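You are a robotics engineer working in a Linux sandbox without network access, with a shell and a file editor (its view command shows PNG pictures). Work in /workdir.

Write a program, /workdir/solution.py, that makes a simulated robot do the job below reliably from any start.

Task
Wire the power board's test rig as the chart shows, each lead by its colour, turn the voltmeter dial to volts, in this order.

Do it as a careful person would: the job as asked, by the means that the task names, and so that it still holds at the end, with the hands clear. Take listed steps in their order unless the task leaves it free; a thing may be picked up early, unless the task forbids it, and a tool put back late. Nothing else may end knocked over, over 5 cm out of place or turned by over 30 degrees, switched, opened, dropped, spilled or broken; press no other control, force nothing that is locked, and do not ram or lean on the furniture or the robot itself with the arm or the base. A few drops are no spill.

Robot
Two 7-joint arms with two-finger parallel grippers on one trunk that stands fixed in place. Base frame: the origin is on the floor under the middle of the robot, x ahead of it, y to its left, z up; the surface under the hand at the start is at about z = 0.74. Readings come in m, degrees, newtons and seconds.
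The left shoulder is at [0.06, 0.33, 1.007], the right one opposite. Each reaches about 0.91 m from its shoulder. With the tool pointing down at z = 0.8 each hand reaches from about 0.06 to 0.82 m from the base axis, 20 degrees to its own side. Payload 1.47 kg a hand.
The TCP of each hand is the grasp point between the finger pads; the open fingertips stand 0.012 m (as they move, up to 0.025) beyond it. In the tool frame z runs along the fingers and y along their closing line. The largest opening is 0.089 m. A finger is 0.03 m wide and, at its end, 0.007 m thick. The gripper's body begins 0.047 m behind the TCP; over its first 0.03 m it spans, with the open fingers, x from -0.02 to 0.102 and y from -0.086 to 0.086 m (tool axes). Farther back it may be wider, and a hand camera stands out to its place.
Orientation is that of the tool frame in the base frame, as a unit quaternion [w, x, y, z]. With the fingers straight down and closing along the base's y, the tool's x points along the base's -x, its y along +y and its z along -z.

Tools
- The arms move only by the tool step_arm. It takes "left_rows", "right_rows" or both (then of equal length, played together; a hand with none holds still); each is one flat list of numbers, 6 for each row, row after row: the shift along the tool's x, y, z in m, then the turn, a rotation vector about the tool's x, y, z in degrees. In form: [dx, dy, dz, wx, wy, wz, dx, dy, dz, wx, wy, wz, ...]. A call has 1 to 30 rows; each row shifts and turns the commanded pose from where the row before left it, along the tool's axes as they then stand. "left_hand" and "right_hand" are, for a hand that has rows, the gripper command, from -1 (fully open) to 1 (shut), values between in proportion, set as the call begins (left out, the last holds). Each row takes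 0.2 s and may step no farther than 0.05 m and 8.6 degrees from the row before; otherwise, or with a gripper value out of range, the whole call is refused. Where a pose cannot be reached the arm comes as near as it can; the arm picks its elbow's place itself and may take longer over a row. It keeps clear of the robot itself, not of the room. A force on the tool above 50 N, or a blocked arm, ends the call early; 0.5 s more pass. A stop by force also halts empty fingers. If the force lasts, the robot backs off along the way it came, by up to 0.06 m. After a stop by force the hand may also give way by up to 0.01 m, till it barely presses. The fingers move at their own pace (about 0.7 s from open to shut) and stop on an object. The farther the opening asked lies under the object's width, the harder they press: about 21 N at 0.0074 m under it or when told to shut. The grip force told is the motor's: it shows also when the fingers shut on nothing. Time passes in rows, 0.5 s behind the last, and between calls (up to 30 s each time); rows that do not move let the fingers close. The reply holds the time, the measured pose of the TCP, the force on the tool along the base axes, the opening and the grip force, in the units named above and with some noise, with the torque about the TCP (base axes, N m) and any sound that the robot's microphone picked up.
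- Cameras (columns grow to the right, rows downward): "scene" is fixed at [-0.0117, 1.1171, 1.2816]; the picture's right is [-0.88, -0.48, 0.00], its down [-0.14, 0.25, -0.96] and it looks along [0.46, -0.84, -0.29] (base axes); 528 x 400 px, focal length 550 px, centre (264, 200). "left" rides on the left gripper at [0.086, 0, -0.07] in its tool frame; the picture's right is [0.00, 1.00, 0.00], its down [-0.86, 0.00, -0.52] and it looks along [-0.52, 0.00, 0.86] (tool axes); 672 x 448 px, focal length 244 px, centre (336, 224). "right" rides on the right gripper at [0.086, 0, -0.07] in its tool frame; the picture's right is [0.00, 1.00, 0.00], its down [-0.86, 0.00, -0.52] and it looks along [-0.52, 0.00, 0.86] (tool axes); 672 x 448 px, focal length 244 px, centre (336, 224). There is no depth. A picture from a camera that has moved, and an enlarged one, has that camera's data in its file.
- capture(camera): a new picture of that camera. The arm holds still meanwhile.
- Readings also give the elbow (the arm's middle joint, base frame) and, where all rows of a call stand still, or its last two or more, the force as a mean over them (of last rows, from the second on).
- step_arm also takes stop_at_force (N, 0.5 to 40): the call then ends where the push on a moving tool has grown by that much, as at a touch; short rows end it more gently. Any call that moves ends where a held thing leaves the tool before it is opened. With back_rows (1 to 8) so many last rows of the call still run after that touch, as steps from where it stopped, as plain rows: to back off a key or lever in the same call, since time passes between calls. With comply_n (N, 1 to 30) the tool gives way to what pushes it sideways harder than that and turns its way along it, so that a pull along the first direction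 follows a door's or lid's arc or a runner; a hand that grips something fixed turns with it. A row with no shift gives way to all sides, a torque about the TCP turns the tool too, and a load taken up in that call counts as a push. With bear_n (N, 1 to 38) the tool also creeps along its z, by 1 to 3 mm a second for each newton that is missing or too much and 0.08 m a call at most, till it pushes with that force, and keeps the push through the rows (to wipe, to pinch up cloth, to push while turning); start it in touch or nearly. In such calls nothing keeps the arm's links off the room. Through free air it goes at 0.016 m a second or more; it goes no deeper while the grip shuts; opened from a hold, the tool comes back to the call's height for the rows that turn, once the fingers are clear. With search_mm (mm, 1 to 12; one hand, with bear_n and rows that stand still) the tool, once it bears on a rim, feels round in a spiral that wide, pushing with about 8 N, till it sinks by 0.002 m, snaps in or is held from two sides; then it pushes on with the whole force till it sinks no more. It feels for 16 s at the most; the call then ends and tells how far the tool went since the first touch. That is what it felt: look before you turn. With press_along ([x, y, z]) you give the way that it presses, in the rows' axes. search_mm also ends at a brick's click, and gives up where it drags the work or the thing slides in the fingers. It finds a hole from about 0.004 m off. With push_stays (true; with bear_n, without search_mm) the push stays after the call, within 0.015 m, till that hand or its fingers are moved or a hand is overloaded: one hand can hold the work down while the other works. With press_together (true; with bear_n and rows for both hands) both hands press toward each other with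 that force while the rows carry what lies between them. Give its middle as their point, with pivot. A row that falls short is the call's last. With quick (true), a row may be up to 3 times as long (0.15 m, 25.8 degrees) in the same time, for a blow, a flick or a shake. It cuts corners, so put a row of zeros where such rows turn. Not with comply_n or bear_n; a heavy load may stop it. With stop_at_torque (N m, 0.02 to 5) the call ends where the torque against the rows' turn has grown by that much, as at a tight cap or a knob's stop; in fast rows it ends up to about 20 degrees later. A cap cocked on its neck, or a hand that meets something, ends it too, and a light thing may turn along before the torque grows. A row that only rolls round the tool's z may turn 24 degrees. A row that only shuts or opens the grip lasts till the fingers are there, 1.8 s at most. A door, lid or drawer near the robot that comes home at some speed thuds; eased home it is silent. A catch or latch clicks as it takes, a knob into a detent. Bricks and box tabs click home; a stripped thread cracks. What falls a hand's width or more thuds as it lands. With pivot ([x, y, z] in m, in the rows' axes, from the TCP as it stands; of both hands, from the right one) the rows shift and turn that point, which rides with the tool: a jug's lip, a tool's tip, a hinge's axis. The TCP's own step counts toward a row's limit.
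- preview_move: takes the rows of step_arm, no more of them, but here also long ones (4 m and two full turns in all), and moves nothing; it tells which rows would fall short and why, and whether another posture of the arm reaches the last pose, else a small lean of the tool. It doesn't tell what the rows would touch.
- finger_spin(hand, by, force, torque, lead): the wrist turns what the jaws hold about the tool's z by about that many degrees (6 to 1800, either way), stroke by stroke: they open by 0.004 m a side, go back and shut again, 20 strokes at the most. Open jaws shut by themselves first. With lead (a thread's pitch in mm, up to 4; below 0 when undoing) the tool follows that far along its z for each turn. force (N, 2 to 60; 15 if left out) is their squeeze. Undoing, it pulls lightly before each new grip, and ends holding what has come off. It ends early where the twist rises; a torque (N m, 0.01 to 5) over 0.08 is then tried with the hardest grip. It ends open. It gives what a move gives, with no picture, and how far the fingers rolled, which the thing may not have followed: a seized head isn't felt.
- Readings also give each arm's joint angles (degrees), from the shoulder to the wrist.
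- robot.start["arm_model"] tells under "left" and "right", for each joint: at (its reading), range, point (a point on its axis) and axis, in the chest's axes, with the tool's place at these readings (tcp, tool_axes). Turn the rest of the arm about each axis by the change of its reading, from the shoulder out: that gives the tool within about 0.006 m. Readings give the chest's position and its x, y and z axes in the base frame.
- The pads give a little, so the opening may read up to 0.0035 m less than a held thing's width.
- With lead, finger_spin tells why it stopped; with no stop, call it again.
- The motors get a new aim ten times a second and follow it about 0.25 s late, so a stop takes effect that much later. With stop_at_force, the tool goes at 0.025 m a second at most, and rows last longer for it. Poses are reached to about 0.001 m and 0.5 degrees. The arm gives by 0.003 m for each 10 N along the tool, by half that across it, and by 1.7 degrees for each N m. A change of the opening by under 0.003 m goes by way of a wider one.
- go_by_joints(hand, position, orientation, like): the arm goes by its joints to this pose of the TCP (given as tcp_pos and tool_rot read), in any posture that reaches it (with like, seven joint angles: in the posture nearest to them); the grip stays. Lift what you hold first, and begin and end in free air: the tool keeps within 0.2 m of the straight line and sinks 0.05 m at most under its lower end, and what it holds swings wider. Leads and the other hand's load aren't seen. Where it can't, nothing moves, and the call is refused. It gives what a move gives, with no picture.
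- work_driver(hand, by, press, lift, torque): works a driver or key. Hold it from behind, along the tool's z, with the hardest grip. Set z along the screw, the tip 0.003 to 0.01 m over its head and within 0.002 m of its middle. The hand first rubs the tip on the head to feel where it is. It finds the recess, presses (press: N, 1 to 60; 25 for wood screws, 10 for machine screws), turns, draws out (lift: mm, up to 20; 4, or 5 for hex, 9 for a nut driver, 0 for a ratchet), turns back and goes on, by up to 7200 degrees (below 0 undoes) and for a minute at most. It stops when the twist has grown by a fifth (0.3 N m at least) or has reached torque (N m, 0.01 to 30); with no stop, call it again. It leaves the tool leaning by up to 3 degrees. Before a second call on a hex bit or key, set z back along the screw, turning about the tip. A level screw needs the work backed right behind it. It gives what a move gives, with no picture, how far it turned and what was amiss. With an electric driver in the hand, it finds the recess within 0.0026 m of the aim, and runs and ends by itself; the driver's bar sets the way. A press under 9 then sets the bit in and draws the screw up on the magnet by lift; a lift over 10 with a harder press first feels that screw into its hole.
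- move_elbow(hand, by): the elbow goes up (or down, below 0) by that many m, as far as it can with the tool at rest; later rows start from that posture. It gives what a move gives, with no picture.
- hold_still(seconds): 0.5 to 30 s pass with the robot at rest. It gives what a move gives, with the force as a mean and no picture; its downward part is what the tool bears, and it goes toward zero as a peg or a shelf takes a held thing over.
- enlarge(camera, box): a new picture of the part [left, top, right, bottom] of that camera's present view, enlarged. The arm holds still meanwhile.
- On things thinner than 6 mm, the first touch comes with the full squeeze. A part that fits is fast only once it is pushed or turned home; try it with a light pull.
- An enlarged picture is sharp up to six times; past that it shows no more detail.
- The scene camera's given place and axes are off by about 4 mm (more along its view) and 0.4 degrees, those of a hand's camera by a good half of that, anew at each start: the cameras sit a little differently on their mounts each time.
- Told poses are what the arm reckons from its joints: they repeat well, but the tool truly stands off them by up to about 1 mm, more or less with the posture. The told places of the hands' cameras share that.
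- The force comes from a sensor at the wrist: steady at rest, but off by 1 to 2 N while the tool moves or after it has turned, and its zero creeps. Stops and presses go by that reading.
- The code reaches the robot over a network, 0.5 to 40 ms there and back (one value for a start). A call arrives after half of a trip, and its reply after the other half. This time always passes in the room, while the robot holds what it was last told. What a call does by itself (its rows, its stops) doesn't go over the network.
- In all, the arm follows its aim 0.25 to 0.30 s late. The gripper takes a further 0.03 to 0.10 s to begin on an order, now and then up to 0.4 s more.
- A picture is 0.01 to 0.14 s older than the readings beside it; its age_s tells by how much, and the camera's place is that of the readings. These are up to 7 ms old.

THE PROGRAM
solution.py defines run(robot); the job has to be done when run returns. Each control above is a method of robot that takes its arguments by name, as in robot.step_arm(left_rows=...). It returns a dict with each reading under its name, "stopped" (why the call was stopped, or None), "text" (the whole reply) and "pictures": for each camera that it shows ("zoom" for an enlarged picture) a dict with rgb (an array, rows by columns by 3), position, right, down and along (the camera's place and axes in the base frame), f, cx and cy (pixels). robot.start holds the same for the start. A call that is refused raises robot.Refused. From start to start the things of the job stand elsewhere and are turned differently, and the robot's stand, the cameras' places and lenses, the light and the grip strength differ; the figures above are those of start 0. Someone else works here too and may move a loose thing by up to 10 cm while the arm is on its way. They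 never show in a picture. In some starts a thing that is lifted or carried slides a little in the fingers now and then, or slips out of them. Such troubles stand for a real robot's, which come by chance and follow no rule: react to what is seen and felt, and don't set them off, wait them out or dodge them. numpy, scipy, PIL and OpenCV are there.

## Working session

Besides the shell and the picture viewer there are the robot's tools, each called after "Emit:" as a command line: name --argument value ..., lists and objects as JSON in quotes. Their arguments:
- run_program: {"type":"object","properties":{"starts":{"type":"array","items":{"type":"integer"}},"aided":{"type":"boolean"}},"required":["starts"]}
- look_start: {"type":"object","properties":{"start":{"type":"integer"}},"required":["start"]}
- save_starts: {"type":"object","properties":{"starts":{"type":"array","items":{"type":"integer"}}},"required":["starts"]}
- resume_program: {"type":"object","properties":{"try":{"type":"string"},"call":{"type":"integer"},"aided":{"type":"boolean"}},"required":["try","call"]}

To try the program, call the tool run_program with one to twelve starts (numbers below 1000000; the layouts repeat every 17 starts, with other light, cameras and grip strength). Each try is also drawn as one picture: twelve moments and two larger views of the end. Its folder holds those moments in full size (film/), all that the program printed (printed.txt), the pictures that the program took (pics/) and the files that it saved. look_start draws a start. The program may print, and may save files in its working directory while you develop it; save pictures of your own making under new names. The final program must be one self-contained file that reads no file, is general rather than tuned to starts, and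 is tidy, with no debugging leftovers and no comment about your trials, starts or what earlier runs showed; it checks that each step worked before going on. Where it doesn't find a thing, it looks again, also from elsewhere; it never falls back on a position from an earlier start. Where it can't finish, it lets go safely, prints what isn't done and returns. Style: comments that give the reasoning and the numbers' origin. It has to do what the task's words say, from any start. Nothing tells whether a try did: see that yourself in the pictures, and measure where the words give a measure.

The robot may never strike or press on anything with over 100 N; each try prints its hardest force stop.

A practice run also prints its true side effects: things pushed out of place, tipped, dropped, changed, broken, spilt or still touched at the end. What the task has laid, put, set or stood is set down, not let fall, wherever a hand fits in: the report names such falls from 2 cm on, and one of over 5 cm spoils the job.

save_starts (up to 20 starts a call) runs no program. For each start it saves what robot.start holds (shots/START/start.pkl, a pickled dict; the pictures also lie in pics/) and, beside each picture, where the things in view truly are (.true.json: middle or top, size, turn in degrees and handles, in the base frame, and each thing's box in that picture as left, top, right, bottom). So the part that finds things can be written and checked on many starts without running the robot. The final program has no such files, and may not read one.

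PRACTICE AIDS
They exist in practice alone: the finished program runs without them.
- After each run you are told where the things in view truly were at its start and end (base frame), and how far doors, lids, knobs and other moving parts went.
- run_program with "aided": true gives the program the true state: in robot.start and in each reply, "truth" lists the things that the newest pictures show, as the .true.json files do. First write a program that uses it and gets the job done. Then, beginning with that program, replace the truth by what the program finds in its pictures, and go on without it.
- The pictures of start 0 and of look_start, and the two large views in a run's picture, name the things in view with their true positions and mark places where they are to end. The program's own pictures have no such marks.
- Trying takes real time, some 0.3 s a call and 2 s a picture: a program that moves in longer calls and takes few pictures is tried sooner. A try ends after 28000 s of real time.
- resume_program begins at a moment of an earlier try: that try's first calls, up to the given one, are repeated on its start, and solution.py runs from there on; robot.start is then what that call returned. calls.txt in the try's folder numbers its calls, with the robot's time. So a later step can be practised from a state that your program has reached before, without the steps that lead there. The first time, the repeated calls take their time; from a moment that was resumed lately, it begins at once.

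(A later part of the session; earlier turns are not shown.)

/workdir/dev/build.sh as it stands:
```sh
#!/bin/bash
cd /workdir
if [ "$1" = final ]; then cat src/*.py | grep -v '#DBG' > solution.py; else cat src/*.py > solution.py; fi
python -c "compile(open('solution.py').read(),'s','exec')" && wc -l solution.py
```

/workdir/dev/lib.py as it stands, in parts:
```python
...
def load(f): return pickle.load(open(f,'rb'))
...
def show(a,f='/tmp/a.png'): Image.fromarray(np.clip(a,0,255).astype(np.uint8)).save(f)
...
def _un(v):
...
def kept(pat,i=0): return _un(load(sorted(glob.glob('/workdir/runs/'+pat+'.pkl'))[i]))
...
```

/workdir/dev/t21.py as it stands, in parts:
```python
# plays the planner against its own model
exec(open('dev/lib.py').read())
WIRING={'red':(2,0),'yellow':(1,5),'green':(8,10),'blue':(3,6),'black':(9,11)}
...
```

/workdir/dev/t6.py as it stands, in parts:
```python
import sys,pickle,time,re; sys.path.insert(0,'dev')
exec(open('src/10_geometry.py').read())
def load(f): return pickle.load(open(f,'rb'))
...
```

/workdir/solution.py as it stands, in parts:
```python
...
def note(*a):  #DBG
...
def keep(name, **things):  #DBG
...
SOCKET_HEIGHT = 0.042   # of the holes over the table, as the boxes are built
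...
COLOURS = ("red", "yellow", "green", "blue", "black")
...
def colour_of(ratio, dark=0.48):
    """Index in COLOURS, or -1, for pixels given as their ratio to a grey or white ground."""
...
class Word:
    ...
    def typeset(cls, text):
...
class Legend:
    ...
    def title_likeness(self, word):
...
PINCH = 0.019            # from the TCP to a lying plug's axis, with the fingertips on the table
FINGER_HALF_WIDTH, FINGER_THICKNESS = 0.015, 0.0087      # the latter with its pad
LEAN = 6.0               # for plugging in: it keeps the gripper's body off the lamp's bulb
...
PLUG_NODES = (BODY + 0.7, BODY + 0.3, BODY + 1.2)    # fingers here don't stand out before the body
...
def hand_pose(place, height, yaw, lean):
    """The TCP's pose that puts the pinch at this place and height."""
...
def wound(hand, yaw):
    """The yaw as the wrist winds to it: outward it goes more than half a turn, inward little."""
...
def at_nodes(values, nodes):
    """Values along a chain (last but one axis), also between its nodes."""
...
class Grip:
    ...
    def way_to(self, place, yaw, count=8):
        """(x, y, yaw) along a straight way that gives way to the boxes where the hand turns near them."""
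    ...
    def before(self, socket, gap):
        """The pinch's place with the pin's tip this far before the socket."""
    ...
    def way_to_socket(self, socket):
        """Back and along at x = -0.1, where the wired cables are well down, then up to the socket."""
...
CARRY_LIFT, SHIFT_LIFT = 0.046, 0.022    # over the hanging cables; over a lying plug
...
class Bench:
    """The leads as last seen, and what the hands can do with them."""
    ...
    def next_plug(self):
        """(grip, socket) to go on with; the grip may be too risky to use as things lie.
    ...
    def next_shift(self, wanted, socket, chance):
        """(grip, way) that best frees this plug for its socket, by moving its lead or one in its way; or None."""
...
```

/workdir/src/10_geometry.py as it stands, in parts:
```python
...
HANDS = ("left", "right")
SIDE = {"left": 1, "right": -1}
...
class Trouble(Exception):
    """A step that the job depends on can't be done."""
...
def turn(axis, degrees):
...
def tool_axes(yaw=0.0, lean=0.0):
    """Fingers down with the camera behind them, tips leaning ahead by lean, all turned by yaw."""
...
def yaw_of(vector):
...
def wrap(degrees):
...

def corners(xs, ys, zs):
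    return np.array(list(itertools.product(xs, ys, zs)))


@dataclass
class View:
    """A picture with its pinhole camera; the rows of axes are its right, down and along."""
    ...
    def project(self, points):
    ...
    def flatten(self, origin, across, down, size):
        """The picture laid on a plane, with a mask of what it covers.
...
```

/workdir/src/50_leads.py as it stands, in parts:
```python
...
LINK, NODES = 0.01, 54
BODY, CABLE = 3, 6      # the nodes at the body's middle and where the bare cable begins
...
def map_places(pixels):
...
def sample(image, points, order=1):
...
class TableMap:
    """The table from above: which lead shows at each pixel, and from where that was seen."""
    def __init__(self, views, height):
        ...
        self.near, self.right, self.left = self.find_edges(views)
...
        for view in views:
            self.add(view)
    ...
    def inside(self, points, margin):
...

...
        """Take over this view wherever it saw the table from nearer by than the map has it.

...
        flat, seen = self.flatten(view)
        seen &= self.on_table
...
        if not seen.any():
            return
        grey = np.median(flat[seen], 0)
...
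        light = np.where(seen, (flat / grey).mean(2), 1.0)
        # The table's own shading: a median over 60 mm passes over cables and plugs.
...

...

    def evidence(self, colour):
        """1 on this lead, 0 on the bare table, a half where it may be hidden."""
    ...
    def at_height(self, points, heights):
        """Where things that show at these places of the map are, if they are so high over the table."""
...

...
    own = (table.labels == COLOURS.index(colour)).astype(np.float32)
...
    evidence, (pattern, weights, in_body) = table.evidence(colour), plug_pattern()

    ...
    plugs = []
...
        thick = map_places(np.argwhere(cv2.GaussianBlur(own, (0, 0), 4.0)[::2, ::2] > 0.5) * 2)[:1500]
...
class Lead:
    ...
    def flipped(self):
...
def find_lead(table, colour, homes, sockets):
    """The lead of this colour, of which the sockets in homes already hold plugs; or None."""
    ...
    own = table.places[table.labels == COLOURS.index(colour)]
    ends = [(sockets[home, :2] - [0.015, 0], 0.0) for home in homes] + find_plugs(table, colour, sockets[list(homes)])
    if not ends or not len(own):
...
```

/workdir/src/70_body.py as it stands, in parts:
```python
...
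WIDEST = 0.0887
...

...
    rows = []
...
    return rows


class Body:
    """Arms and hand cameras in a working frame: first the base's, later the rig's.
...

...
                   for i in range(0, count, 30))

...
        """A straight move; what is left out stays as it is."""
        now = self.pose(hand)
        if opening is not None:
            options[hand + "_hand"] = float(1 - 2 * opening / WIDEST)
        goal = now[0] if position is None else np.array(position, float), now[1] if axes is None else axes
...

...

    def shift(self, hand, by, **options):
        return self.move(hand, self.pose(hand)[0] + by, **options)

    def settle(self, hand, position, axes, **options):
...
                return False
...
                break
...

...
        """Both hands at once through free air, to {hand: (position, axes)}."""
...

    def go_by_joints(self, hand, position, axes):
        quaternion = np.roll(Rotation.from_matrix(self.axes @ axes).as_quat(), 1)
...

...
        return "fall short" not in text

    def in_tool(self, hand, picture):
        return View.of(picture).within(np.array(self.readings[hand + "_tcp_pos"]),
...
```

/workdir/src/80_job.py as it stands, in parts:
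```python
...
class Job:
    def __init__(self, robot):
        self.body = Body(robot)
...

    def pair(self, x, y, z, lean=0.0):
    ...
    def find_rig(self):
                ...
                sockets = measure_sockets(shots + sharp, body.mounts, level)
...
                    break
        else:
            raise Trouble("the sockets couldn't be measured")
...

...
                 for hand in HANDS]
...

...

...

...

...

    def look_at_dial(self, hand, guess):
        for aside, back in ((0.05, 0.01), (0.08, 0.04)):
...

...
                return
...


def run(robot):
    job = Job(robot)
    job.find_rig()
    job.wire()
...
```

```bash
cd /workdir && ls src && python - <<'EOF'
p='src/70_body.py'; s=open(p).read()
a=s.index('class Body:')
s=s[:a]+'''def rows_through(hand, poses, step, degrees):
    """Rows from pose to pose; a wide turn goes the way that the wrist can, which may be the long one."""
    rows = []
    for start, goal in zip(poses, poses[1:]):
        swing = wound(hand, yaw_of(-goal[1][:, 0])) - wound(hand, yaw_of(-start[1][:, 0]))
        stops = [((start[0] + goal[0]) / 2, turn(Z, swing / 2) @ start[1])] * int(abs(swing) > 150) + [goal]
        for a, b in zip([start] + stops, stops):
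            rows += rows_between(a, b, step, degrees)
    return rows


'''+s[a:]
a=s.index('    def move(self'); b=s.index('    def shift(')
s=s[:a]+'''    def follow(self, routes, step=0.04, still=0, **options):
        """Through the poses of {hand: [(position, axes), ...]}; returns whether nothing stopped it."""
        rows = {hand: rows_through(hand, [self.pose(hand), *route], step, 8.0) for hand, route in routes.items()}
        count = max(map(len, rows.values())) + still
        rows = {hand + "_rows": each + [[0.0] * 6] * (count - len(each)) for hand, each in rows.items()}
        return all(self.call("step_arm", **{key: np.ravel(each[i:i + 30]).tolist() for key, each in rows.items()}, **options)
                   for i in range(0, count, 30))

    def move(self, hand, position=None, axes=None, opening=None, **options):
        """A straight move; what is left out stays as it is."""
        now = self.pose(hand)
        if opening is not None:
            options[hand + "_hand"] = float(1 - 2 * opening / WIDEST)
        goal = now[0] if position is None else np.array(position, float), now[1] if axes is None else axes
        return self.follow({hand: [goal]}, **options)

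    def set_fingers(self, hand, opening):
        self.call("step_arm", **{hand + "_rows": [0.0] * 6, hand + "_hand": float(1 - 2 * opening / WIDEST)})

'''+s[b:]
a=s.index('    def settle('); b=s.index('    def go_by_joints')
s=s[:a]+'''    def settle(self, hand, position, axes, **options):
        """Move, then take out what the arm falls short by; returns whether it got within 1.5 mm."""
        for _ in range(3):
            if not self.move(hand, position, axes, still=1, **options):
                return False
            if np.linalg.norm(self.pose(hand)[0] - position) < 0.0007:
                break
        return np.linalg.norm(self.pose(hand)[0] - position) < 0.0015

    def move_both(self, goals, **options):
        """Both hands at once through free air, to {hand: (position, axes)}."""
        return self.follow({hand: [goal] for hand, goal in goals.items()}, still=1, **options)

'''+s[b:]
a=s.index('    def in_reach('); b=s.index('    def in_tool')
s=s[:a]+'''    def in_reach(self, hand, poses):
        rows = rows_through(hand, [self.pose(hand), *poses], np.inf, np.inf)
        text = self.robot.preview_move(**{hand + "_rows": np.ravel(rows).tolist()})["text"]
        if "fall short" in text: note("preview", text[:400])  #DBG
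        return "fall short" not in text

'''+s[b:]
open(p,'w').write(s)

p='src/50_leads.py'; s=open(p).read()
s=s.replace('''    def add(self, view):
        """Take over this view wherever it saw the table from nearer by than the map has it."""
        flat, seen = self.flatten(view)
        seen &= self.on_table
''','''    def add(self, view, round_about=None):
        """Take over this view wherever it saw the table from nearer by than the map has it.

        Of a close view only 0.055 m round its aim is taken: farther out the hand's own fingers show."""
        flat, seen = self.flatten(view)
        seen &= self.on_table
        if round_about is not None:
            seen &= np.linalg.norm(self.places - round_about, axis=2) < 0.055
''')
s=s.replace('''        grey = np.median(flat[seen], 0)
        light =''','''        grey = np.median(flat[seen], 0)
        self.greys.append(grey)
        light =''').replace('''        self.on_table = self.inside(self.places, 0.002)
''','''        self.on_table, self.views, self.greys = self.inside(self.places, 0.002), views, []
''')
s=s.replace('''    def evidence(self, colour):''','''    def shows_plug(self, colour, socket):
        """Whether a plug of this colour stands out from the socket."""
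        view, grey = min(zip(self.views, self.greys), key=lambda each: abs(each[0].position[1] - socket[1]))
        pixels = view.project(socket + corners(np.arange(-0.03, -0.011, 0.003), (-0.003, 0, 0.003), [0.003]))
        seen = cv2.remap(view.rgb, pixels[None].astype(np.float32), None, cv2.INTER_LINEAR)
        return np.mean(colour_of(seen / grey, 0.75) == COLOURS.index(colour)) > 0.4

    def evidence(self, colour):''')
s=s.replace('''def find_plugs(table, colour, count):
    """Up to count loose plugs of this colour, as (middle of the body, yaw of the pin)."""
    own = (table.labels == COLOURS.index(colour)).astype(np.float32)
''','''def find_plugs(table, colour, wired):
    """The loose plugs of this colour, beside those in the sockets wired, as (middle of the body, yaw of the pin)."""
    own = (table.labels == COLOURS.index(colour)).astype(np.float32)
    pixels = np.argwhere(own)
    raised = table.at_height(map_places(pixels), np.full(len(pixels), SOCKET_HEIGHT))
    for socket in wired:
        own[tuple(pixels[(np.abs(raised - socket[:2]) < [0.04, 0.009]).all(1)].T)] = 0
''').replace("while len(plugs) < count:","while len(plugs) + len(wired) < 2:").replace("find_plugs(table, colour, 2 - len(homes))","find_plugs(table, colour, sockets[list(homes)])")
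open(p,'w').write(s)

p='src/70_body.py'; s=open(p).read()
a=s.index('\n\ndef corners'); s=s[:a]; open(p,'w').write(s)
p='src/10_geometry.py'; s=open(p).read()
s=s.replace('''@dataclass
class View:''','''def corners(xs, ys, zs):
    return np.array(list(itertools.product(xs, ys, zs)))


@dataclass
class View:''')
open(p,'w').write(s)

p='src/80_job.py'; s=open(p).read()
s=s.replace('''        self.body = Body(robot)
''','''        self.body = Body(robot)
        self.latched, self.failures, self.touches = set(), [], []
        self.chance = np.random.default_rng(0)
''')
s=s.replace('''                if len(sockets) >= len(row):
                    break
''','''                note("rig", len(row), len(sockets), np.round(row[:, 1], 3))  #DBG
                if len(sockets) >= (len(row) if number < 3 else 2 * len(COLOURS)):
                    break
''')
a=s.index('    def survey_views'); b=s.index('    def look_at_dial')
s=s[:a]+'''    def survey(self, number=0):
        """Both hands look down on the table; a higher number looks from elsewhere."""
        y, x = ((0.21, -0.19), (0.3, -0.17), (0.14, -0.22))[number % 3]
        self.body.move_both(self.pair(x, y, self.table + 0.39))
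        views = [self.body.look(hand, corners([-0.39, 0.02], SIDE[hand] * y + np.array([-0.26, 0.26]), [self.table]))
                 for hand in HANDS]
        table = TableMap(views, self.table)
        self.wired = {colour: [s for s in sockets if s in self.latched and table.shows_plug(colour, self.sockets[s])]
                      for colour, sockets in self.wiring.items()}
        bench = self.bench(table)
        keep("survey", views=views, table=self.table, leads=bench.leads, wired=self.wired, failures=self.failures)  #DBG
        note("SURVEY", self.wired, [(l.colour, l.found) for l in bench.leads if not all(l.found)], len(bench.leads))  #DBG
        return bench

    def bench(self, table):
        leads = [find_lead(table, colour, self.wired[colour], self.sockets) for colour in COLOURS]
        shoulders = {hand: self.body.from_base([0.06, SIDE[hand] * 0.33, 1.007])[:2] for hand in HANDS}
        return Bench(table, [lead for lead in leads if lead], self.sockets, self.wiring, shoulders, self.failures)

    def aside(self, hand):
        """Where a hand waits while the other works."""
        return self.body.from_base([0.33, SIDE[hand] * 0.45, 1.1]), tool_axes()

    def blame(self, grip, why, weight=0.6):
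        """Remember a place where a grip came to nothing, so that the next plan tries something else."""
        note("  FAIL", why)  #DBG
        self.failures.append((grip.lead.colour, grip.place, weight))

    def look_closely(self, bench, grip):
        """The same grip as seen from right above it, where the hand then stays; or None."""
        hand, pose = grip.hand, hand_pose(grip.place, self.table + 0.11, grip.yaw, grip.lean)
        self.body.move_both({hand: (pose[0] + 0.07 * Z, pose[1]), other(hand): self.aside(other(hand))})
        if not self.body.settle(hand, *pose, opening=0.024):
            return self.blame(grip, "no way to the look")
        square = corners((-0.04, 0.04), (-0.055, 0.055), [0]) @ turn(Z, grip.yaw).T
        view = self.body.look(hand, square + [*grip.place, self.table])
        bench.table.add(view, grip.place)
        bench, grips = self.bench(bench.table), []
        keep("close", view=view, place=grip.place, leads=bench.leads)  #DBG
        for lead in bench.leads:
            for turned in (lead, lead.flipped()) if lead.colour == grip.lead.colour else ():
                nodes = (PLUG_NODES if grip.thickness > 0.01 else range(CABLE + 1, NODES - CABLE - 1))
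                nodes = [n for n in nodes if np.linalg.norm(at_nodes(turned.chain, n) - grip.place) < 0.018
                         and sample(bench.table.evidence(lead.colour), at_nodes(turned.chain, n)[None]) > 0.6]
                if grip.thickness < 0.01 or turned.found[0] and turned.homes[0] is None:
                    grips += bench.grips(turned, nodes, [hand], grip.lean)
        grips = [each for each in grips if abs(each.yaw - grip.yaw) < 45 and each.risk < 0.6]
        return min(grips, key=lambda each: each.risk) if grips else self.blame(grip, "not there or not free")

    def lower_to_table(self, hand, grip, place, yaw):
        """Down till the fingertips touch; returns the pinch's height then, or None if they are caught early."""
        # With a lean the fingertips' rear edge is the lower one.
        expected = self.table + 0.006 + FINGER_HALF_WIDTH * np.sin(np.radians(grip.lean))
        near, axes = hand_pose(place, expected + 0.006, yaw, grip.lean)
        if not self.body.settle(hand, near, axes, step=0.005, stop_at_force=4):
            return None
        self.body.shift(hand, -0.011 * Z, step=0.001, stop_at_force=2.5)
        position, axes = self.body.pose(hand)
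        height = (position + PINCH * axes[:, 2])[2]
        note("  touch", round((height - expected) * 1000, 1))  #DBG
        return height if height < expected + 0.0028 else None       # a cable under a finger is 4 mm

    def take(self, grip):
        """Grip the lead; returns the pinch's height as it lay, or None with the hand empty."""
        body, hand = self.body, grip.hand
        body.move(hand, *hand_pose(grip.place, self.table + 0.06, grip.yaw, grip.lean), opening=grip.opening, step=0.02)
        height = self.lower_to_table(hand, grip, grip.place, grip.yaw)
        if height is None:
            return self.blame(grip, "landed on something")
        body.shift(hand, 0.0005 * Z)
        body.set_fingers(hand, 0.0)
        if not self.holds(grip):
            body.set_fingers(hand, grip.opening)
            return self.blame(grip, "empty or too much", 0.3)
        return height

    def holds(self, grip):
        """The pads give, so a 4 mm cable reads 3 mm and a plug 12; a second cable adds 3 or more."""
        return -0.0022 < self.body.opening(grip.hand) - grip.thickness < 0.0015

    def carry(self, grip, way, height):
        """Lift and go this way, but no farther than the lead follows freely; returns whether it got there."""
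        way = np.vstack([[*self.pinch(grip.hand)[:2], self.yaw(grip.hand)], way])
        route = [hand_pose(stop[:2], height, stop[2], grip.lean) for stop in way]
        return self.body.follow({grip.hand: route}, step=0.02, stop_at_force=6) and self.holds(grip)

    def pinch(self, hand):
        position, axes = self.body.pose(hand)
        return position + PINCH * axes[:, 2]

    def yaw(self, hand):
        return wound(hand, yaw_of(-self.body.pose(hand)[1][:, 0]))

    def set_down(self, grip):
        if self.body.opening(grip.hand) > 0.001:
            self.lower_to_table(grip.hand, grip, self.pinch(grip.hand)[:2], self.yaw(grip.hand))
        self.body.set_fingers(grip.hand, grip.thickness + 0.008)

    def rise(self, hand):
        """Straight up, with care while the fingers are among the leads, till the hand is over the bulb."""
        position = self.body.pose(hand)[0]
        if position[2] < self.table + 0.08:
            self.body.move(hand, [*position[:2] - [0.005, 0], self.table + 0.09], step=0.02, stop_at_force=8)
        if position[2] < self.table + 0.2:
            self.body.move(hand, [*position[:2] - [0.02, 0], self.table + 0.21])

    def push_home(self, grip, socket, height):
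        """From before the socket till the plug snaps in; returns whether it is fast."""
        body, hand = self.body, grip.hand

        def pose(gap):
            return hand_pose(grip.before(self.sockets[socket], gap), height, 0.0, LEAN)

        if not body.settle(hand, *pose(0.007), step=0.005, stop_at_force=6) or not self.holds(grip):
            return False
        body.heard = ""
        # The pin is 15 mm long and slides with up to 6 N; the latch takes about 15 N.
        if body.move(hand, *pose(-0.011), step=0.003, stop_at_force=9):
            body.move(hand, *pose(-0.021), step=0.001, stop_at_force=10)
        for width in (5, 8):
            if "snap" not in body.heard and self.holds(grip):
                body.move(hand, still=1, bear_n=14, search_mm=width, press_along=(body.pose(hand)[1].T @ X).tolist())
        note("  depth", np.round((pose(-0.015)[0] - body.pose(hand)[0]) * 1000, 1), "snap" in body.heard)  #DBG
        return "snap" in body.heard

    def plug_in(self, bench, grip, socket):
        grip = self.look_closely(bench, grip)
        if grip is None:
            return False
        way = grip.way_to_socket(self.sockets[socket])
        ends = [(grip.place, 0.006, grip.yaw), (way[4, :2], CARRY_LIFT, way[4, 2]),
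                (grip.before(self.sockets[socket], -0.02), SOCKET_HEIGHT, 0.0)]
        if not self.body.in_reach(grip.hand, [hand_pose(p, self.table + z, yaw, LEAN) for p, z, yaw in ends]):
            return self.blame(grip, "out of reach")
        height = self.take(grip)
        if height is None:
            return False
        # The plug's axis lay 6 mm over the table, wherever the hand was then.
        if self.carry(grip, way, height + CARRY_LIFT) and self.push_home(grip, socket, height + SOCKET_HEIGHT - 0.006):
            self.latched.add(socket)
            self.body.set_fingers(grip.hand, 0.02)
            return True
        self.blame(grip, "not plugged in", 0.2)
        if self.body.opening(grip.hand) > 0.001:
            position = self.pinch(grip.hand)
            if position[0] > way[-1, 0]:
                self.body.shift(grip.hand, (way[-1, 0] - position[0]) * X, step=0.003, stop_at_force=25)
            passed = np.linalg.norm(way[:, :2] - position[:2], axis=1).argmin()
            self.carry(grip, np.vstack([way[:passed][::-1], [*grip.place, grip.yaw]]), height + CARRY_LIFT)
        self.set_down(grip)
        return False

    def shift_lead(self, bench, planned, way):
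        grip = self.look_closely(bench, planned)
        if grip is None:
            return False
        way = grip.way_to(way[-1, :2] + grip.place - planned.place, way[-1, 2] + grip.yaw - planned.yaw, 5)
        if not self.body.in_reach(grip.hand, [hand_pose(stop[:2], self.table + 0.006, stop[2], 0.0)
                                              for stop in (np.r_[grip.place, grip.yaw], way[2], way[-1])]):
            return self.blame(grip, "out of reach", 0.3)
        height = self.take(grip)
        if height is None:
            return False
        arrived = self.carry(grip, way, height + SHIFT_LIFT)
        self.set_down(grip)
        return arrived or self.blame(grip, "shift cut short", 0.2)

    def wire(self):
        """Plug after plug, each chosen from a new look at the table, till the look shows all of them in."""
        self.wiring, idle = self.read_wiring(), 0
        for _ in range(60):     # ten plugs, each with several tries and helping moves
            bench = self.survey(idle)
            if all(len(sockets) == 2 for sockets in self.wired.values()):
                return
            worked = False
            if any(None in lead.homes for lead in bench.leads):
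                grip, socket = bench.next_plug()
                note("WIRE", grip.lead.colour, socket, grip.hand, np.round(grip.place, 3), round(grip.yaw), round(grip.risk, 2))  #DBG
                if grip.risk < 0.5:
                    worked = self.plug_in(bench, grip, socket)
                    keep("wire", lead=grip.lead, socket=socket, worked=worked)  #DBG
                elif shift := bench.next_shift(grip.lead, socket, self.chance):
                    note("SHIFT", shift[0].lead.colour, shift[0].node, shift[0].hand, np.round(shift[0].place, 3), round(shift[0].yaw), np.round(shift[1][-1], 3))  #DBG
                    worked = self.shift_lead(bench, *shift)
                    keep("shift", lead=shift[0].lead, node=shift[0].node, place=shift[0].place, yaw=shift[0].yaw, way=shift[1], foreseen=bench.foreseen, worked=worked)  #DBG
                else:
                    self.blame(grip, "nothing frees it")
            for hand in HANDS:
                self.rise(hand)
            idle = 0 if worked else idle + 1
            fade = 0.5 if worked else 0.9
            self.failures = [(colour, place, weight * fade) for colour, place, weight in self.failures]
        raise Trouble("not all plugs could be put in")

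'''+s[b:]
a=s.index('\n\ndef run(')
s=s[:a]+'''
    def turn_dial(self):
        """Turn the dial by its bar till the pointer stands at VOLTS, as a look afterwards shows."""
        body, meter = self.body, self.legend.title_likeness(Word.typeset("METER")).argmax()
        guess = self.sockets[self.legend.box == meter].mean(0) + [0.04, 0, 0.078]
        hand = "right" if guess[1] < 0 else "left"
        body.move_both({hand: (guess + [-0.05, 0, 0.2], tool_axes()), other(hand): self.aside(other(hand))})
        for tries_left in range(4, -1, -1):
            centre, pointer, volts = self.look_at_dial(hand, guess)
            note("DIAL", np.round(centre, 4), round(pointer, 1), round(volts, 1))  #DBG
            if abs(wrap(volts - pointer)) < 7:
                return
            if not tries_left:
                raise Trouble("the dial doesn't stay at VOLTS")
            # The bar is the same from both ends: take it from the one that leaves the wrist room.
            yaw = wound(hand, wrap(2 * pointer) / 2)
            yaws = np.linspace(yaw, yaw + wrap(volts - pointer), 7)
            # Tipped back by 10 degrees, about the rig's y, the hand clears the display behind the dial.
            route = [(centre - 0.003 * Z - 0.017 * axes[:, 2], axes) for axes in (turn(Y, -10) @ tool_axes(y) for y in yaws)]
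            (position, axes), back = route[0], -0.03 * route[0][1][:, 2]
            body.move(hand, position + 3 * back, axes, opening=0.026)
            if body.settle(hand, position + back, axes, step=0.02) and body.move(hand, position, step=0.005, stop_at_force=5):
                body.set_fingers(hand, 0.007)       # 5 mm under the bar's width: a light grip
                if body.opening(hand) > 0.009:
                    body.follow({hand: route[1:]}, still=1, stop_at_force=15)
                body.set_fingers(hand, 0.018)
            body.shift(hand, 3 * back, step=0.01, stop_at_force=10)


def run(robot):
    job = Job(robot)
    job.find_rig()
    job.wire()
    job.turn_dial()
    job.survey()
'''
open(p,'w').write(s)
EOF
dev/build.sh && grep -n -B2 -A22 "turn(Y\|-10\|dial" runs/006_start1/solution.py | sed -n '/^11[6-9]\|^12[0-9]\|^13[0-9]/p' | cut -c1-200
```

```text
05_debug.py
10_geometry.py
20_calibrate.py
30_rig.py
40_read.py
45_dial.py
50_leads.py
55_grips.py
60_plan.py
70_body.py
80_job.py
1476 solution.py
120-            if snap: break
121-    survey('right'); h='right'
122:    D=np.array(dial)
123-    b.move(h,[D[0],D[1],0.96],toolR(-30),grip=G(0.026),still=1); b.snap(h,'d0')
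124-    b.move(h,[D[0],D[1],0.877],toolR(-30),step=0.005,stop_at_force=5)
125-    b.move(h,grip=1)
126:    for y in range(-40,-91,-10): b.move(h,None,toolR(y),stop_at_force=10); print(b.last[h+'_wrist_torque'])
127-    b.move(h,grip=G(0.017)); b.move(h,[D[0],D[1],0.96]); b.move(h,None,toolR(0),still=1); b.snap(h,'d1')
128-    survey('right'); print('REAL',time.time()-T0)
```

Emit:
run_program --starts '[1,12,16]'

```text
start 1: the program ran to its end; ended at 1073 s after 593 calls; force stops 0; side effects: none; picture: runs/010_start1/film.png
truly, at the start (base frame, m): red test lead middle [0.419, 0.19, 0.743]; red test plug middle [0.548, 0.209, 0.746], turned 86.0 degrees; red test plug middle [0.544, 0.153, 0.746], turned 86.0 degrees; yellow test lead middle [0.327, 0.258, 0.741]; yellow test plug middle [0.447, 0.309, 0.746], turned 101.0 degrees; yellow test plug middle [0.458, 0.254, 0.746], turned 101.0 degrees; blue test lead middle [0.405, -0.123, 0.745]; blue test plug middle [0.534, -0.135, 0.746], turned 72.0 degrees; blue test plug middle [0.517, -0.197, 0.746], turned 69.0 degrees; green test lead middle [0.396, 0.03, 0.743]; green test plug middle [0.517, -0.017, 0.746], turned 56.0 degrees; green test plug middle [0.486, -0.064, 0.746], turned 56.0 degrees; black test lead middle [0.481, -0.172, 0.744]; black test plug middle [0.596, -0.23, 0.746], turned 53.0 degrees; black test plug middle [0.563, -0.276, 0.746], turned 54.0 degrees; voltmeter dial middle [0.685, -0.285, 0.848], turned to 0.0 degrees (shut 0.0, open 120.0)
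truly, at the end (base frame, m): red test lead middle [0.517, 0.302, 0.762]; red test plug middle [0.633, 0.241, 0.782], turned 90.0 degrees; red test plug middle [0.633, 0.376, 0.782], turned 90.0 degrees; yellow test lead middle [0.524, 0.19, 0.76]; yellow test plug middle [0.631, 0.324, 0.782], turned 91.0 degrees; yellow test plug middle [0.633, 0.068, 0.782], turned 89.0 degrees; blue test lead middle [0.538, 0.066, 0.773]; blue test plug middle [0.631, 0.021, 0.782], turned 90.0 degrees; blue test plug middle [0.633, 0.195, 0.782], turned 90.0 degrees; green test lead middle [0.523, -0.104, 0.761]; green test plug middle [0.633, -0.071, 0.782], turned 90.0 degrees; green test plug middle [0.633, -0.208, 0.782], turned 90.0 degrees; black test lead middle [0.574, -0.126, 0.76]; black test plug middle [0.633, -0.26, 0.782], turned 90.0 degrees; black test plug middle [0.633, -0.117, 0.782], turned 90.0 degrees; voltmeter dial middle [0.685, -0.285, 0.848], turned to 60.2 degrees (shut 0.0, open 120.0)
truly, parts that move: voltmeter dial turns from 0 (shut) to 120 (open) degrees: 0 at the start, 0 to 60.2 on the way, 60.2 at the end

start 12: the program ran to its end; ended at 518 s after 276 calls; force stops 0; side effects: none; picture: runs/010_start12/film.png
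truly, at the start (base frame, m): red test lead middle [0.522, 0.082, 0.743]; red test plug middle [0.641, 0.136, 0.746], turned 102.0 degrees; red test plug middle [0.652, 0.081, 0.746], turned 102.0 degrees; yellow test lead middle [0.471, 0.256, 0.743]; yellow test plug middle [0.601, 0.257, 0.746], turned 78.0 degrees; yellow test plug middle [0.589, 0.202, 0.746], turned 78.0 degrees; blue test lead middle [0.441, -0.221, 0.743]; blue test plug middle [0.522, -0.11, 0.746], turned 129.0 degrees; blue test plug middle [0.582, -0.213, 0.746], turned 110.0 degrees; green test lead middle [0.532, -0.125, 0.743]; green test plug middle [0.635, -0.045, 0.746], turned 119.0 degrees; green test plug middle [0.659, -0.095, 0.746], turned 118.0 degrees; black test lead middle [0.468, -0.334, 0.743]; black test plug middle [0.591, -0.289, 0.746], turned 98.0 degrees; black test plug middle [0.598, -0.344, 0.746], turned 98.0 degrees; voltmeter dial middle [0.735, -0.335, 0.848], turned to 0.0 degrees (shut 0.0, open 120.0)
truly, at the end (base frame, m): red test lead middle [0.586, 0.284, 0.768]; red test plug middle [0.683, 0.326, 0.782], turned 90.0 degrees; red test plug middle [0.683, 0.191, 0.782], turned 90.0 degrees; yellow test lead middle [0.589, 0.176, 0.763]; yellow test plug middle [0.683, 0.274, 0.782], turned 90.0 degrees; yellow test plug middle [0.683, 0.017, 0.782], turned 90.0 degrees; blue test lead middle [0.563, 0.058, 0.761]; blue test plug middle [0.683, 0.145, 0.782], turned 90.0 degrees; blue test plug middle [0.683, -0.029, 0.782], turned 90.0 degrees; green test lead middle [0.572, -0.194, 0.762]; green test plug middle [0.683, -0.258, 0.782], turned 90.0 degrees; green test plug middle [0.683, -0.121, 0.782], turned 90.0 degrees; black test lead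 middle [0.566, -0.209, 0.762]; black test plug middle [0.683, -0.167, 0.782], turned 90.0 degrees; black test plug middle [0.682, -0.31, 0.782], turned 89.0 degrees; voltmeter dial middle [0.735, -0.335, 0.848], turned to 60.3 degrees (shut 0.0, open 120.0)
truly, parts that move: voltmeter dial turns from 0 (shut) to 120 (open) degrees: 0 at the start, 0 to 60.3 on the way, 60.3 at the end

start 16: the program ran to its end; ended at 665 s after 357 calls; force stops 0; side effects: none; picture: runs/010_start16/film.png
truly, at the start (base frame, m): red test lead middle [0.396, 0.169, 0.743]; red test plug middle [0.526, 0.162, 0.746], turned 75.0 degrees; red test plug middle [0.511, 0.108, 0.746], turned 75.0 degrees; yellow test lead middle [0.488, 0.319, 0.743]; yellow test plug middle [0.615, 0.349, 0.746], turned 91.0 degrees; yellow test plug middle [0.616, 0.293, 0.746], turned 91.0 degrees; blue test lead middle [0.507, -0.18, 0.743]; blue test plug middle [0.588, -0.078, 0.746], turned 127.0 degrees; blue test plug middle [0.624, -0.121, 0.746], turned 130.0 degrees; green test lead middle [0.461, 0.1, 0.743]; green test plug middle [0.591, 0.096, 0.746], turned 75.0 degrees; green test plug middle [0.577, 0.042, 0.746], turned 74.0 degrees; black test lead middle [0.454, -0.208, 0.745]; black test plug middle [0.585, -0.225, 0.746], turned 71.0 degrees; black test plug middle [0.564, -0.277, 0.746], turned 75.0 degrees; voltmeter dial middle [0.685, -0.285, 0.848], turned to 0.0 degrees (shut 0.0, open 120.0)
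truly, at the end (base frame, m): red test lead middle [0.537, 0.253, 0.764]; red test plug middle [0.632, 0.376, 0.782], turned 91.0 degrees; red test plug middle [0.633, 0.241, 0.782], turned 91.0 degrees; yellow test lead middle [0.53, 0.208, 0.761]; yellow test plug middle [0.633, 0.324, 0.782], turned 90.0 degrees; yellow test plug middle [0.633, 0.067, 0.782], turned 90.0 degrees; blue test lead middle [0.515, 0.101, 0.759]; blue test plug middle [0.633, 0.195, 0.782], turned 90.0 degrees; blue test plug middle [0.633, 0.021, 0.782], turned 91.0 degrees; green test lead middle [0.517, -0.135, 0.764]; green test plug middle [0.633, -0.071, 0.782], turned 90.0 degrees; green test plug middle [0.633, -0.208, 0.782], turned 90.0 degrees; black test lead middle [0.554, -0.144, 0.764]; black test plug middle [0.633, -0.26, 0.782], turned 90.0 degrees; black test plug middle [0.633, -0.117, 0.782], turned 90.0 degrees; voltmeter dial middle [0.685, -0.285, 0.848], turned to 60.5 degrees (shut 0.0, open 120.0)
truly, parts that move: voltmeter dial turns from 0 (shut) to 120 (open) degrees: 0 at the start, 0 to 60.5 on the way, 60.5 at the end
```

```bash
cd /workdir && cat > dev/sum.py <<'EOF'
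import sys,re,glob
for pat in sys.argv[1:]:
  for d in sorted(glob.glob(f'/workdir/runs/{pat}')):
    out=[];cur=None;wired=None
    for l in open(d+'/log.txt'):
        l=l.rstrip()
        if l.startswith('keep') and 'survey' in l: k=l.split()[1][:4]
        if l.startswith('SURVEY'):
            n=sum(len(x.split(',')) for x in re.findall(r"\[([\d, ]+)\]",l.split('}')[0])); out.append(f'{k} n{n}'+(' '+l.split('}')[1].strip() if l.split('}')[1].strip()!='[] 5' else ''))
        elif l.startswith('WIRE'):
            m=re.match(r'WIRE (\w+) (\d+) (\w).*\[(.*)\] (\S+) (\S+)',l); out[-1]+=f' {m[1][:3]}{m[2]}{m[3]} y{m[5]} r{m[6]}'
        elif l.startswith('SHIFT'): out[-1]+=' S:'+re.sub(r'\s+',' ',l[6:])
        elif l.startswith(('  FAIL','  touch','  depth')): out[-1]+=' '+re.sub(r'\s+',' ',l[2:]).replace('touch ','t').replace('depth ','').replace('True','')
        elif l.startswith('preview'): out[-1]+=' PREVIEW'
        elif l.startswith(('DIAL','rig')): out.append(re.sub(r'\[.*','',l) if l.startswith('rig') else l)
        elif 'went since' in l: out[-1]+=' search'
        elif 'heard' in l and 'snap' not in l and 'click' not in l and out: out[-1]+=' '+re.search(r'heard: \S+',l)[0]
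    print('==',d.split('/')[-1]); print('\n'.join(out)); print(open(d+'/printed.txt').read()[-600:])
EOF
python dev/sum.py '010_*'
```

```text
== 010_start1
rig 13 13 
k003 n0 bla11r y-27 r0.09 t0.0 search [-2.6 0.3 0.8] 
k006 n1 yel5l y11 r0.02 t0.2 search [-2.8 0.7 0.4] 
k009 n2 blu6r y11 r0.03 t0.2 search [-4.2 0.3 -0.6] 
k012 n3 red0l y16 r0.03 t0.2 search [-3.7 1.4 -0.1] 
k015 n4 gre8r y-33 r0.04 t0.3 search [-1.7 0.3 0.1] 
k018 n5 yel1l y88 r0.04 t0.5 [-2.8 0. 0.8] 
k021 n6 blu3l y1 r1.1 S:blue 17 left [-0.164 -0.197] -41 [-0.289 -0.054 38.72 ] t0.9 t3.5 heard: thud
k024 n6 gre10r y-104 r0.05 t0.3 search [-1.3 -0.1 -0.6] 
k027 n7 blu3l y-18 r1.02 S:blue 9 right [-0.206 -0.056] -20 [ -0.204 -0.24 -13.444] t0.5 t-0.3
k030 n7 bla9r y-139 r1.06 S:blue 39 right [-0.236 -0.2 ] -42 [ -0.106 -0.243 -56.503] t0.4 t-0.0
k033 n7 bla9r y-158 r0.93 S:green 29 right [-0.205 -0.177] -45 [ -0.161 -0.14 -42.126] t0.4 t0.1
k036 n7 bla9r y-163 r0.57 S:green 28 right [-0.207 -0.158] -53 [ -0.151 -0.154 -59.482] t0.5 t0.3
k039 n7 bla9r y-159 r0.07 t0.2 search [-2.1 0. -0.2] 
k042 n8 blu3l y-28 r3.05 S:blue 12 right [-0.096 -0.254] -49 [ -0.252 -0.221 -63.917] t0.4 t0.1
k045 n8 blu3l y-38 r0.05 t-0.3 search [-2.7 0.1 0.3] 
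k048 n9 red2l y-50 r1.04 S:red 14 left [-0.129 0.285] 123 [ -0.17 0.242 123.805] t0.1 t0.2
k051 n9 red2l y-63 r1.04 S:red 7 left [-0.097 0.219] 118 [-1.37000e-01 1.96000e-01 1.55045e+02] t0.1 t-0.2
k054 n9 red2l y-64 r1.04 S:red 3.7 left [-0.115 0.175] 116 [-2.47000e-01 7.70000e-02 1.32392e+02] t-0.1 t3.9 FAIL shift cut short
k057 n9 red2l y-77 r1.36 S:red 13 left [-0.164 0.231] 84 [-0.242 0.314 96.449] t0.1 t-0.0
k060 n9 red2l y-73 r1.04 S:red 3.7 left [-0.227 0.251] 107 [ -0.255 0.218 152.06 ] t0.2 t0.1
k063 n9 red2l y-70 r1.04 S:red 9 left [-0.213 0.239] 85 [ -0.261 0.225 111.595] t0.4 t-0.0
k066 n9 red2l y-64 r1.04 S:red 9 left [-0.254 0.232] 84 [-0.283 0.224 71.857] t0.3 t0.1
k069 n9 red2l y-88 r1.04 S:red 3.7 left [-0.284 0.176] 92 [-2.78000e-01 1.26000e-01 1.42509e+02] t0.1 t0.2
k072 n9 red2l y-86 r1.04 S:red 3.7 left [-0.262 0.119] 94 [-2.38000e-01 7.90000e-02 1.30681e+02] t0.3 t0.2
k075 n9 red2l y-74 r1.04 S:red 3.7 right [-0.238 0.086] -74 [ -0.212 0.064 -47.186] t0.2 t0.2
k078 n9 red2l y-58 r0.2 t0.0 search [-3. 0.2 -0.9] 
k081 n10
DIAL [ 0.0388 -0.3169  0.8601] 149.8 89.8
DIAL [ 0.0398 -0.3168  0.8599] 90.0 91.7
k084 n10

== 010_start12
rig 13 13 
k003 n0 bla9r y8 r0.03 t0.4 search [-2.5 0.1 0.9] 
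k006 n1 yel1l y-12 r0.03 t-0.6 [-0.8 -0.1 0.2] 
k009 n2 yel5l y-10 r0.03 t-0.6 search [-3. 0.7 -0.1] 
k012 n3 red2l y12 r0.04 t-0.7 search [-3.2 0.2 -0.6] 
k015 n4 gre10r y29 r0.04 t0.4 search [-4.9 0.4 -0.4] 
k018 n5 red0l y-39 r0.04 t-0.4 [-1.1 0.1 0.3] 
k021 n6 gre8r y40 r0.1 t-0.1 search [-3.2 -0.1 -0.8] 
k024 n7 blu3l y37 r0.04 t0.3 search [-5. 0.1 -1.1] 
k027 n8 bla11r y-59 r0.04 t0.1 search search [-4.6 0.7 -1.9] 
k030 n9 blu6r y-105 r1.05 S:blue 15 right [-0.167 -0.102] -96 [-2.3600e-01 3.9000e-02 -8.5812e+01] t0.1 t-0.4
k033 n9 blu6r y-85 r0.05 t0.2 [-1.8 0.6 -0.1] 
k036 n10
DIAL [ 0.0409 -0.3168  0.8605] 149.8 90.1
DIAL [ 0.0409 -0.3166  0.8615] 90.0 91.2
k039 n10

== 010_start16
rig 13 13 
k003 n0 yel1l y0 r0.03 t-0.4 search [-4.3 0.1 0. ] 
k006 n1 red0l y-16 r0.03 t-0.5 search [-2.8 -0.1 0.4] 
k009 n2 red2l y-51 r0.05 t-0.3 search [-3.5 0.5 -0.5] 
k012 n3 blu3l y37 r0.04 t-0.1 search [-4.2 0.4 -0.4] 
k015 n4 bla11r y-75 r0.05 t-0.5 [ 0.4 -0.2 0.4] 
k018 n5 gre10r y-56 r0.05 t-0.6 [-1.2 -0.3 -0.7] 
k021 n6 yel5l y9 r0.09 t-0.3 [-0.4 0.6 0.1] 
k024 n7 gre8l y86 r1.05 S:green 15 left [-0.113 0.047] 98 [-0.091 -0.093 53.255] t0.0 t-0.6
k027 n7 gre8l y87 r2.06 S:green 23 right [-0.119 -0.061] 7 [ -0.219 -0.209 -21.404] t-0.6 t3.2
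k030 n7 gre8l y74 r1.05 S:green 11 right [-0.121 -0.194] -116 [ -0.159 -0.211 -47.76 ] t-0.3 t3.1
k033 n7 bla9r y-73 r0.91 S:green 29 right [-0.17 -0.354] 17 [-0.168 -0.239 19.646] t3.4 FAIL landed on something
k036 n7 gre8l y102 r0.07 t-0.1 search [-3.9 1.1 -0.6] 
k039 n8 bla9r y-91 r0.05 t-0.2 [ 0.3 -0. 0.3] 
k042 n9 blu6r y-80 r1.05 S:blue 14 left [-0.115 -0.068] -60 [-1.5200e-01 3.8000e-02 -5.1861e+01] t-0.2 t-0.7
k045 n9 blu6r y-58 r0.05 t-0.4 search [-2.6 -0.1 -0.6] 
k048 n10
DIAL [ 0.0398 -0.3161  0.8604] 149.7 89.4
DIAL [ 0.0402 -0.316   0.8602] 89.7 90.5
k051 n10
```

```bash
cd /workdir && cat > dev/seq.py <<'EOF'
# seq.py run first last : surveys with traced chains (thin), the op and what was foreseen (dashed)
exec(open('dev/lib.py').read())
run,a,b=sys.argv[1],int(sys.argv[2]),int(sys.argv[3]); sc=float(sys.argv[4]) if len(sys.argv)>4 else .5
fs=sorted(glob.glob(f'runs/{run}/k*.pkl')); R=kept(f'{run}/k*_rig'); ims=[]
def flatmap(views,h):
    out=None
    for v in views:
        f,seen=v.flatten(np.r_[0.03,0.65,h+.004],-Y*.001,-X*.001,(1300,420)); f=f/np.median(f[seen],0)*150
        if out is None: out=f*seen[...,None]
        else: m=seen.copy(); m[:,:650]=False; out[m]=f[m]
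    return np.clip(out,0,255).astype(np.uint8).copy()
px=lambda p:np.round((np.array([0.03,.65])-p)[...,::-1]*1000*8).astype(np.int32)
for i,f in enumerate(fs):
    n=int(f.split('/')[-1][1:4])
    if not(a<=n<=b and 'survey' in f): continue
    K=_un(load(f)); im=flatmap(K['views'],K['table'])
    for l in K['leads']: cv2.polylines(im,[px(l.chain)],False,(255,255,255),1,cv2.LINE_AA,3)
    for g in fs[i+1:i+3]:
        if 'survey' in g: break
        O=_un(load(g))
        if 'shift' in g:
            for p in O['foreseen']: cv2.circle(im,tuple(map(int,px(p))),20,(255,0,255),-1,cv2.LINE_AA,3)
            cv2.arrowedLine(im,tuple(map(int,px(O['place']))),tuple(map(int,px(O['way'][-1,:2]))),(0,255,255),2,cv2.LINE_AA,3)
        if 'wire' in g: cv2.arrowedLine(im,tuple(map(int,px(O['lead'].chain[3]))),tuple(map(int,px(R['sockets'][O['socket'],:2]))),(0,255,255),2,cv2.LINE_AA,3,.05)
    im=cv2.resize(im[:,200:1150],None,fx=sc,fy=sc,interpolation=cv2.INTER_AREA); cv2.putText(im,str(n),(3,im.shape[0]-5),0,.6,(255,255,0),2); ims.append(im)
c=3 if sc<=.5 else 2 if sc<=.75 else 1
while len(ims)%c: ims.append(ims[0]*0)
show(np.vstack([np.hstack(ims[i:i+c]) for i in range(0,len(ims),c)]))
EOF
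python dev/seq.py 010_start1 18 81; sed -n '/^WIRE black 11/,/^keep k006/p' runs/010_start1/log.txt | cut -c1-230; sed -n '/^SHIFT blue 17/,/^keep k024/p' runs/010_start1/log.txt | cut -c1-230
```

```text
WIRE black 11 right [-0.06  -0.254] -27 0.09
  25.0 l [-314.9  417.6  359.6] yaw 0 F[0.6, 0.0, -0.2] o88.8 j7 -164 
  25.0 r [ -62.6 -254.   197.6] yaw -27 F[0.2, 0.1, 0.2] o88.8 j7 -144 
  26.1 r [ -62.8 -253.3  129.3] yaw -27 F[0.2, 0.1, 0.4] o23.7 j7 -147 
  27.1 r [ -61.6 -252.7  128.3] yaw -27 F[0.4, 0.1, 0.4] o23.7 j7 -147 
keep k004_close
  30.3 r [ -60.9 -252.7   78.7] yaw -27 F[0.1, -0.2, 0.1] o28.9 j7 -150 
  33.1 r [ -62.6 -253.6   31.9] yaw -27 F[0.2, -0.4, 0.0] o28.9 j7 -154 
  34.0 r [ -60.7 -253.7   32.2] yaw -28 F[-0.3, 0.5, 0.1] o28.9 j7 -153 
  34.9 r [ -61.7 -253.2   32.3] yaw -27 F[0.6, -0.3, -0.2] o28.9 j7 -153 
  37.2 r [ -61.5 -253.1   26.2] yaw -27 F[0.0, 0.2, 0.3] o28.9 j7 -153 stopped in row 9 : changed by as much as was asked; the commanded pose now lies on the row's line, as far along as the tool got
  touch 0.0
  38.0 r [ -62.1 -253.5   26.4] yaw -27 F[-0.1, 0.4, 0.3] o28.9 j7 -153 
  38.9 r [ -61.8 -253.4   26.5] yaw -27 F[0.0, 0.0, -0.1] o12.0 j7 -154 
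  46.0 r [ -64.1 -292.1   72.2] yaw 0 F[-0.1, 0.5, -0.1] o12.0 j7 -175 
  47.6 r [ -51.1 -292.5   62.6] yaw 0 F[0.0, -0.5, -0.1] o12.0 j7 -176 
  49.5 r [ -34.  -292.2   62.5] yaw -0 F[-3.9, 0.5, 1.7] o12.0 j7 -172 
  51.9 r [ -30.9 -292.1   60.9] yaw -0 F[1.2, 0.4, -2.7] o12.0 j7 -172 stopped in row 9 : changed by as much as was asked; the commanded pose now lies on the row's line, as far along as the tool got
  59.3 r [ -26.5 -292.5   61.4] yaw 0 F[-0.5, 0.0, -0.2] o12.0 j7 -174 the right tool went since the first touch: [0.0042, -0.0007, 0.0008] heard: snap stopped in row 2 : it sank and bears again, or is held from two sides; the com
  depth [-2.6  0.3  0.8] True
  60.2 r [ -26.5 -292.6   61.4] yaw 0 F[0.4, 0.0, 0.2] o19.6 j7 -174 
keep k005_wire
  61.9 r [ -31.1 -292.6   89.5] yaw 0 F[-0.1, -0.2, -0.1] o19.6 j7 -173 
  63.3 r [ -47.8 -293.5  209.2] yaw -0 F[0.0, -0.4, -0.2] o19.6 j7 -173 
  65.5 l [-189.6  209.5  389.4] yaw -0 F[0.4, 0.1, 0.2] o88.8 j7 -155 
  65.5 r [-190.4 -210.6  390. ] yaw 0 F[-0.1, -0.2, -0.1] o19.6 j7 -160 
keep k006_survey
SHIFT blue 17 left [-0.164 -0.197] -41 [-0.289 -0.054 38.72 ]
  293.5 l [-164.  -196.   197.7] yaw -41 F[-0.5, -0.3, -0.1] o19.6 j7 -175 
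  293.5 r [-316.8 -482.8  360.1] yaw 0 F[0.1, -0.2, -0.1] o19.6 j7 -164 
  294.7 l [-163.6 -197.   128.6] yaw -41 F[-0.1, 0.0, 0.3] o23.7 j7 -175 
keep k022_close
  297.6 l [-164.3 -197.4   79. ] yaw -42 F[-0.7, -0.2, 0.0] o18.9 j7 -176 
  300.3 l [-163.8 -197.    31.2] yaw -42 F[0.2, 0.1, 0.1] o18.9 j7 -175 
  301.3 l [-164.9 -198.2   29.9] yaw -43 F[0.1, -0.1, 0.2] o18.9 j7 -176 
  302.2 l [-164.2 -197.9   31. ] yaw -43 F[-0.3, 0.1, -0.3] o18.9 j7 -175 
  304.4 l [-164.  -198.2   25.6] yaw -43 F[0.0, 0.0, 1.1] o18.9 j7 -175 stopped in row 8 : changed by as much as was asked; the commanded pose now lies on the row's line, as far along as the tool got
  touch 0.9
  305.1 l [-164.  -198.2   25.6] yaw -43 F[0.0, -0.3, 0.4] o18.9 j7 -175 
  306.2 l [-164.  -198.2   25.6] yaw -43 F[0.0, -0.1, 0.3] o2.9 j7 -175 
  315.3 l [-289.5  -54.9   47.8] yaw 37 F[2.1, -0.2, -0.2] o2.9 j7 -107 
  316.8 l [-288.8  -55.2   31.4] yaw 37 F[1.3, -0.2, 0.3] o2.9 j7 -109 
  317.8 l [-289.9  -54.8   30.4] yaw 38 F[2.8, 0.0, 0.2] o2.9 j7 -109 
  319.4 l [-289.7  -54.5   28.2] yaw 38 F[2.2, -0.3, 1.3] o2.9 j7 -110 stopped in row 6 : changed by as much as was asked; the commanded pose now lies on the row's line, as far along as the tool got
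  touch 3.5
  320.4 l [-290.8  -54.8   28.3] yaw 38 F[0.4, 1.0, 1.8] o11.6 j7 -110 
keep k023_shift
  323.4 l [-294.7  -54.7   89.3] yaw 38 F[1.1, 0.0, -0.1] o12.0 j7 -102 
  324.9 l [-310.8  -54.7  209.5] yaw 38 F[-0.9, -0.5, -0.2] o11.6 j7 -86 heard: thud
  327.4 l [-189.2  209.4  389.8] yaw 0 F[-0.2, -0.1, 0.1] o11.6 j7 -144 
  327.4 r [-189.6 -210.   389.2] yaw 0 F[0.1, 0.2, 0.0] o19.6 j7 -151 
keep k024_survey
```

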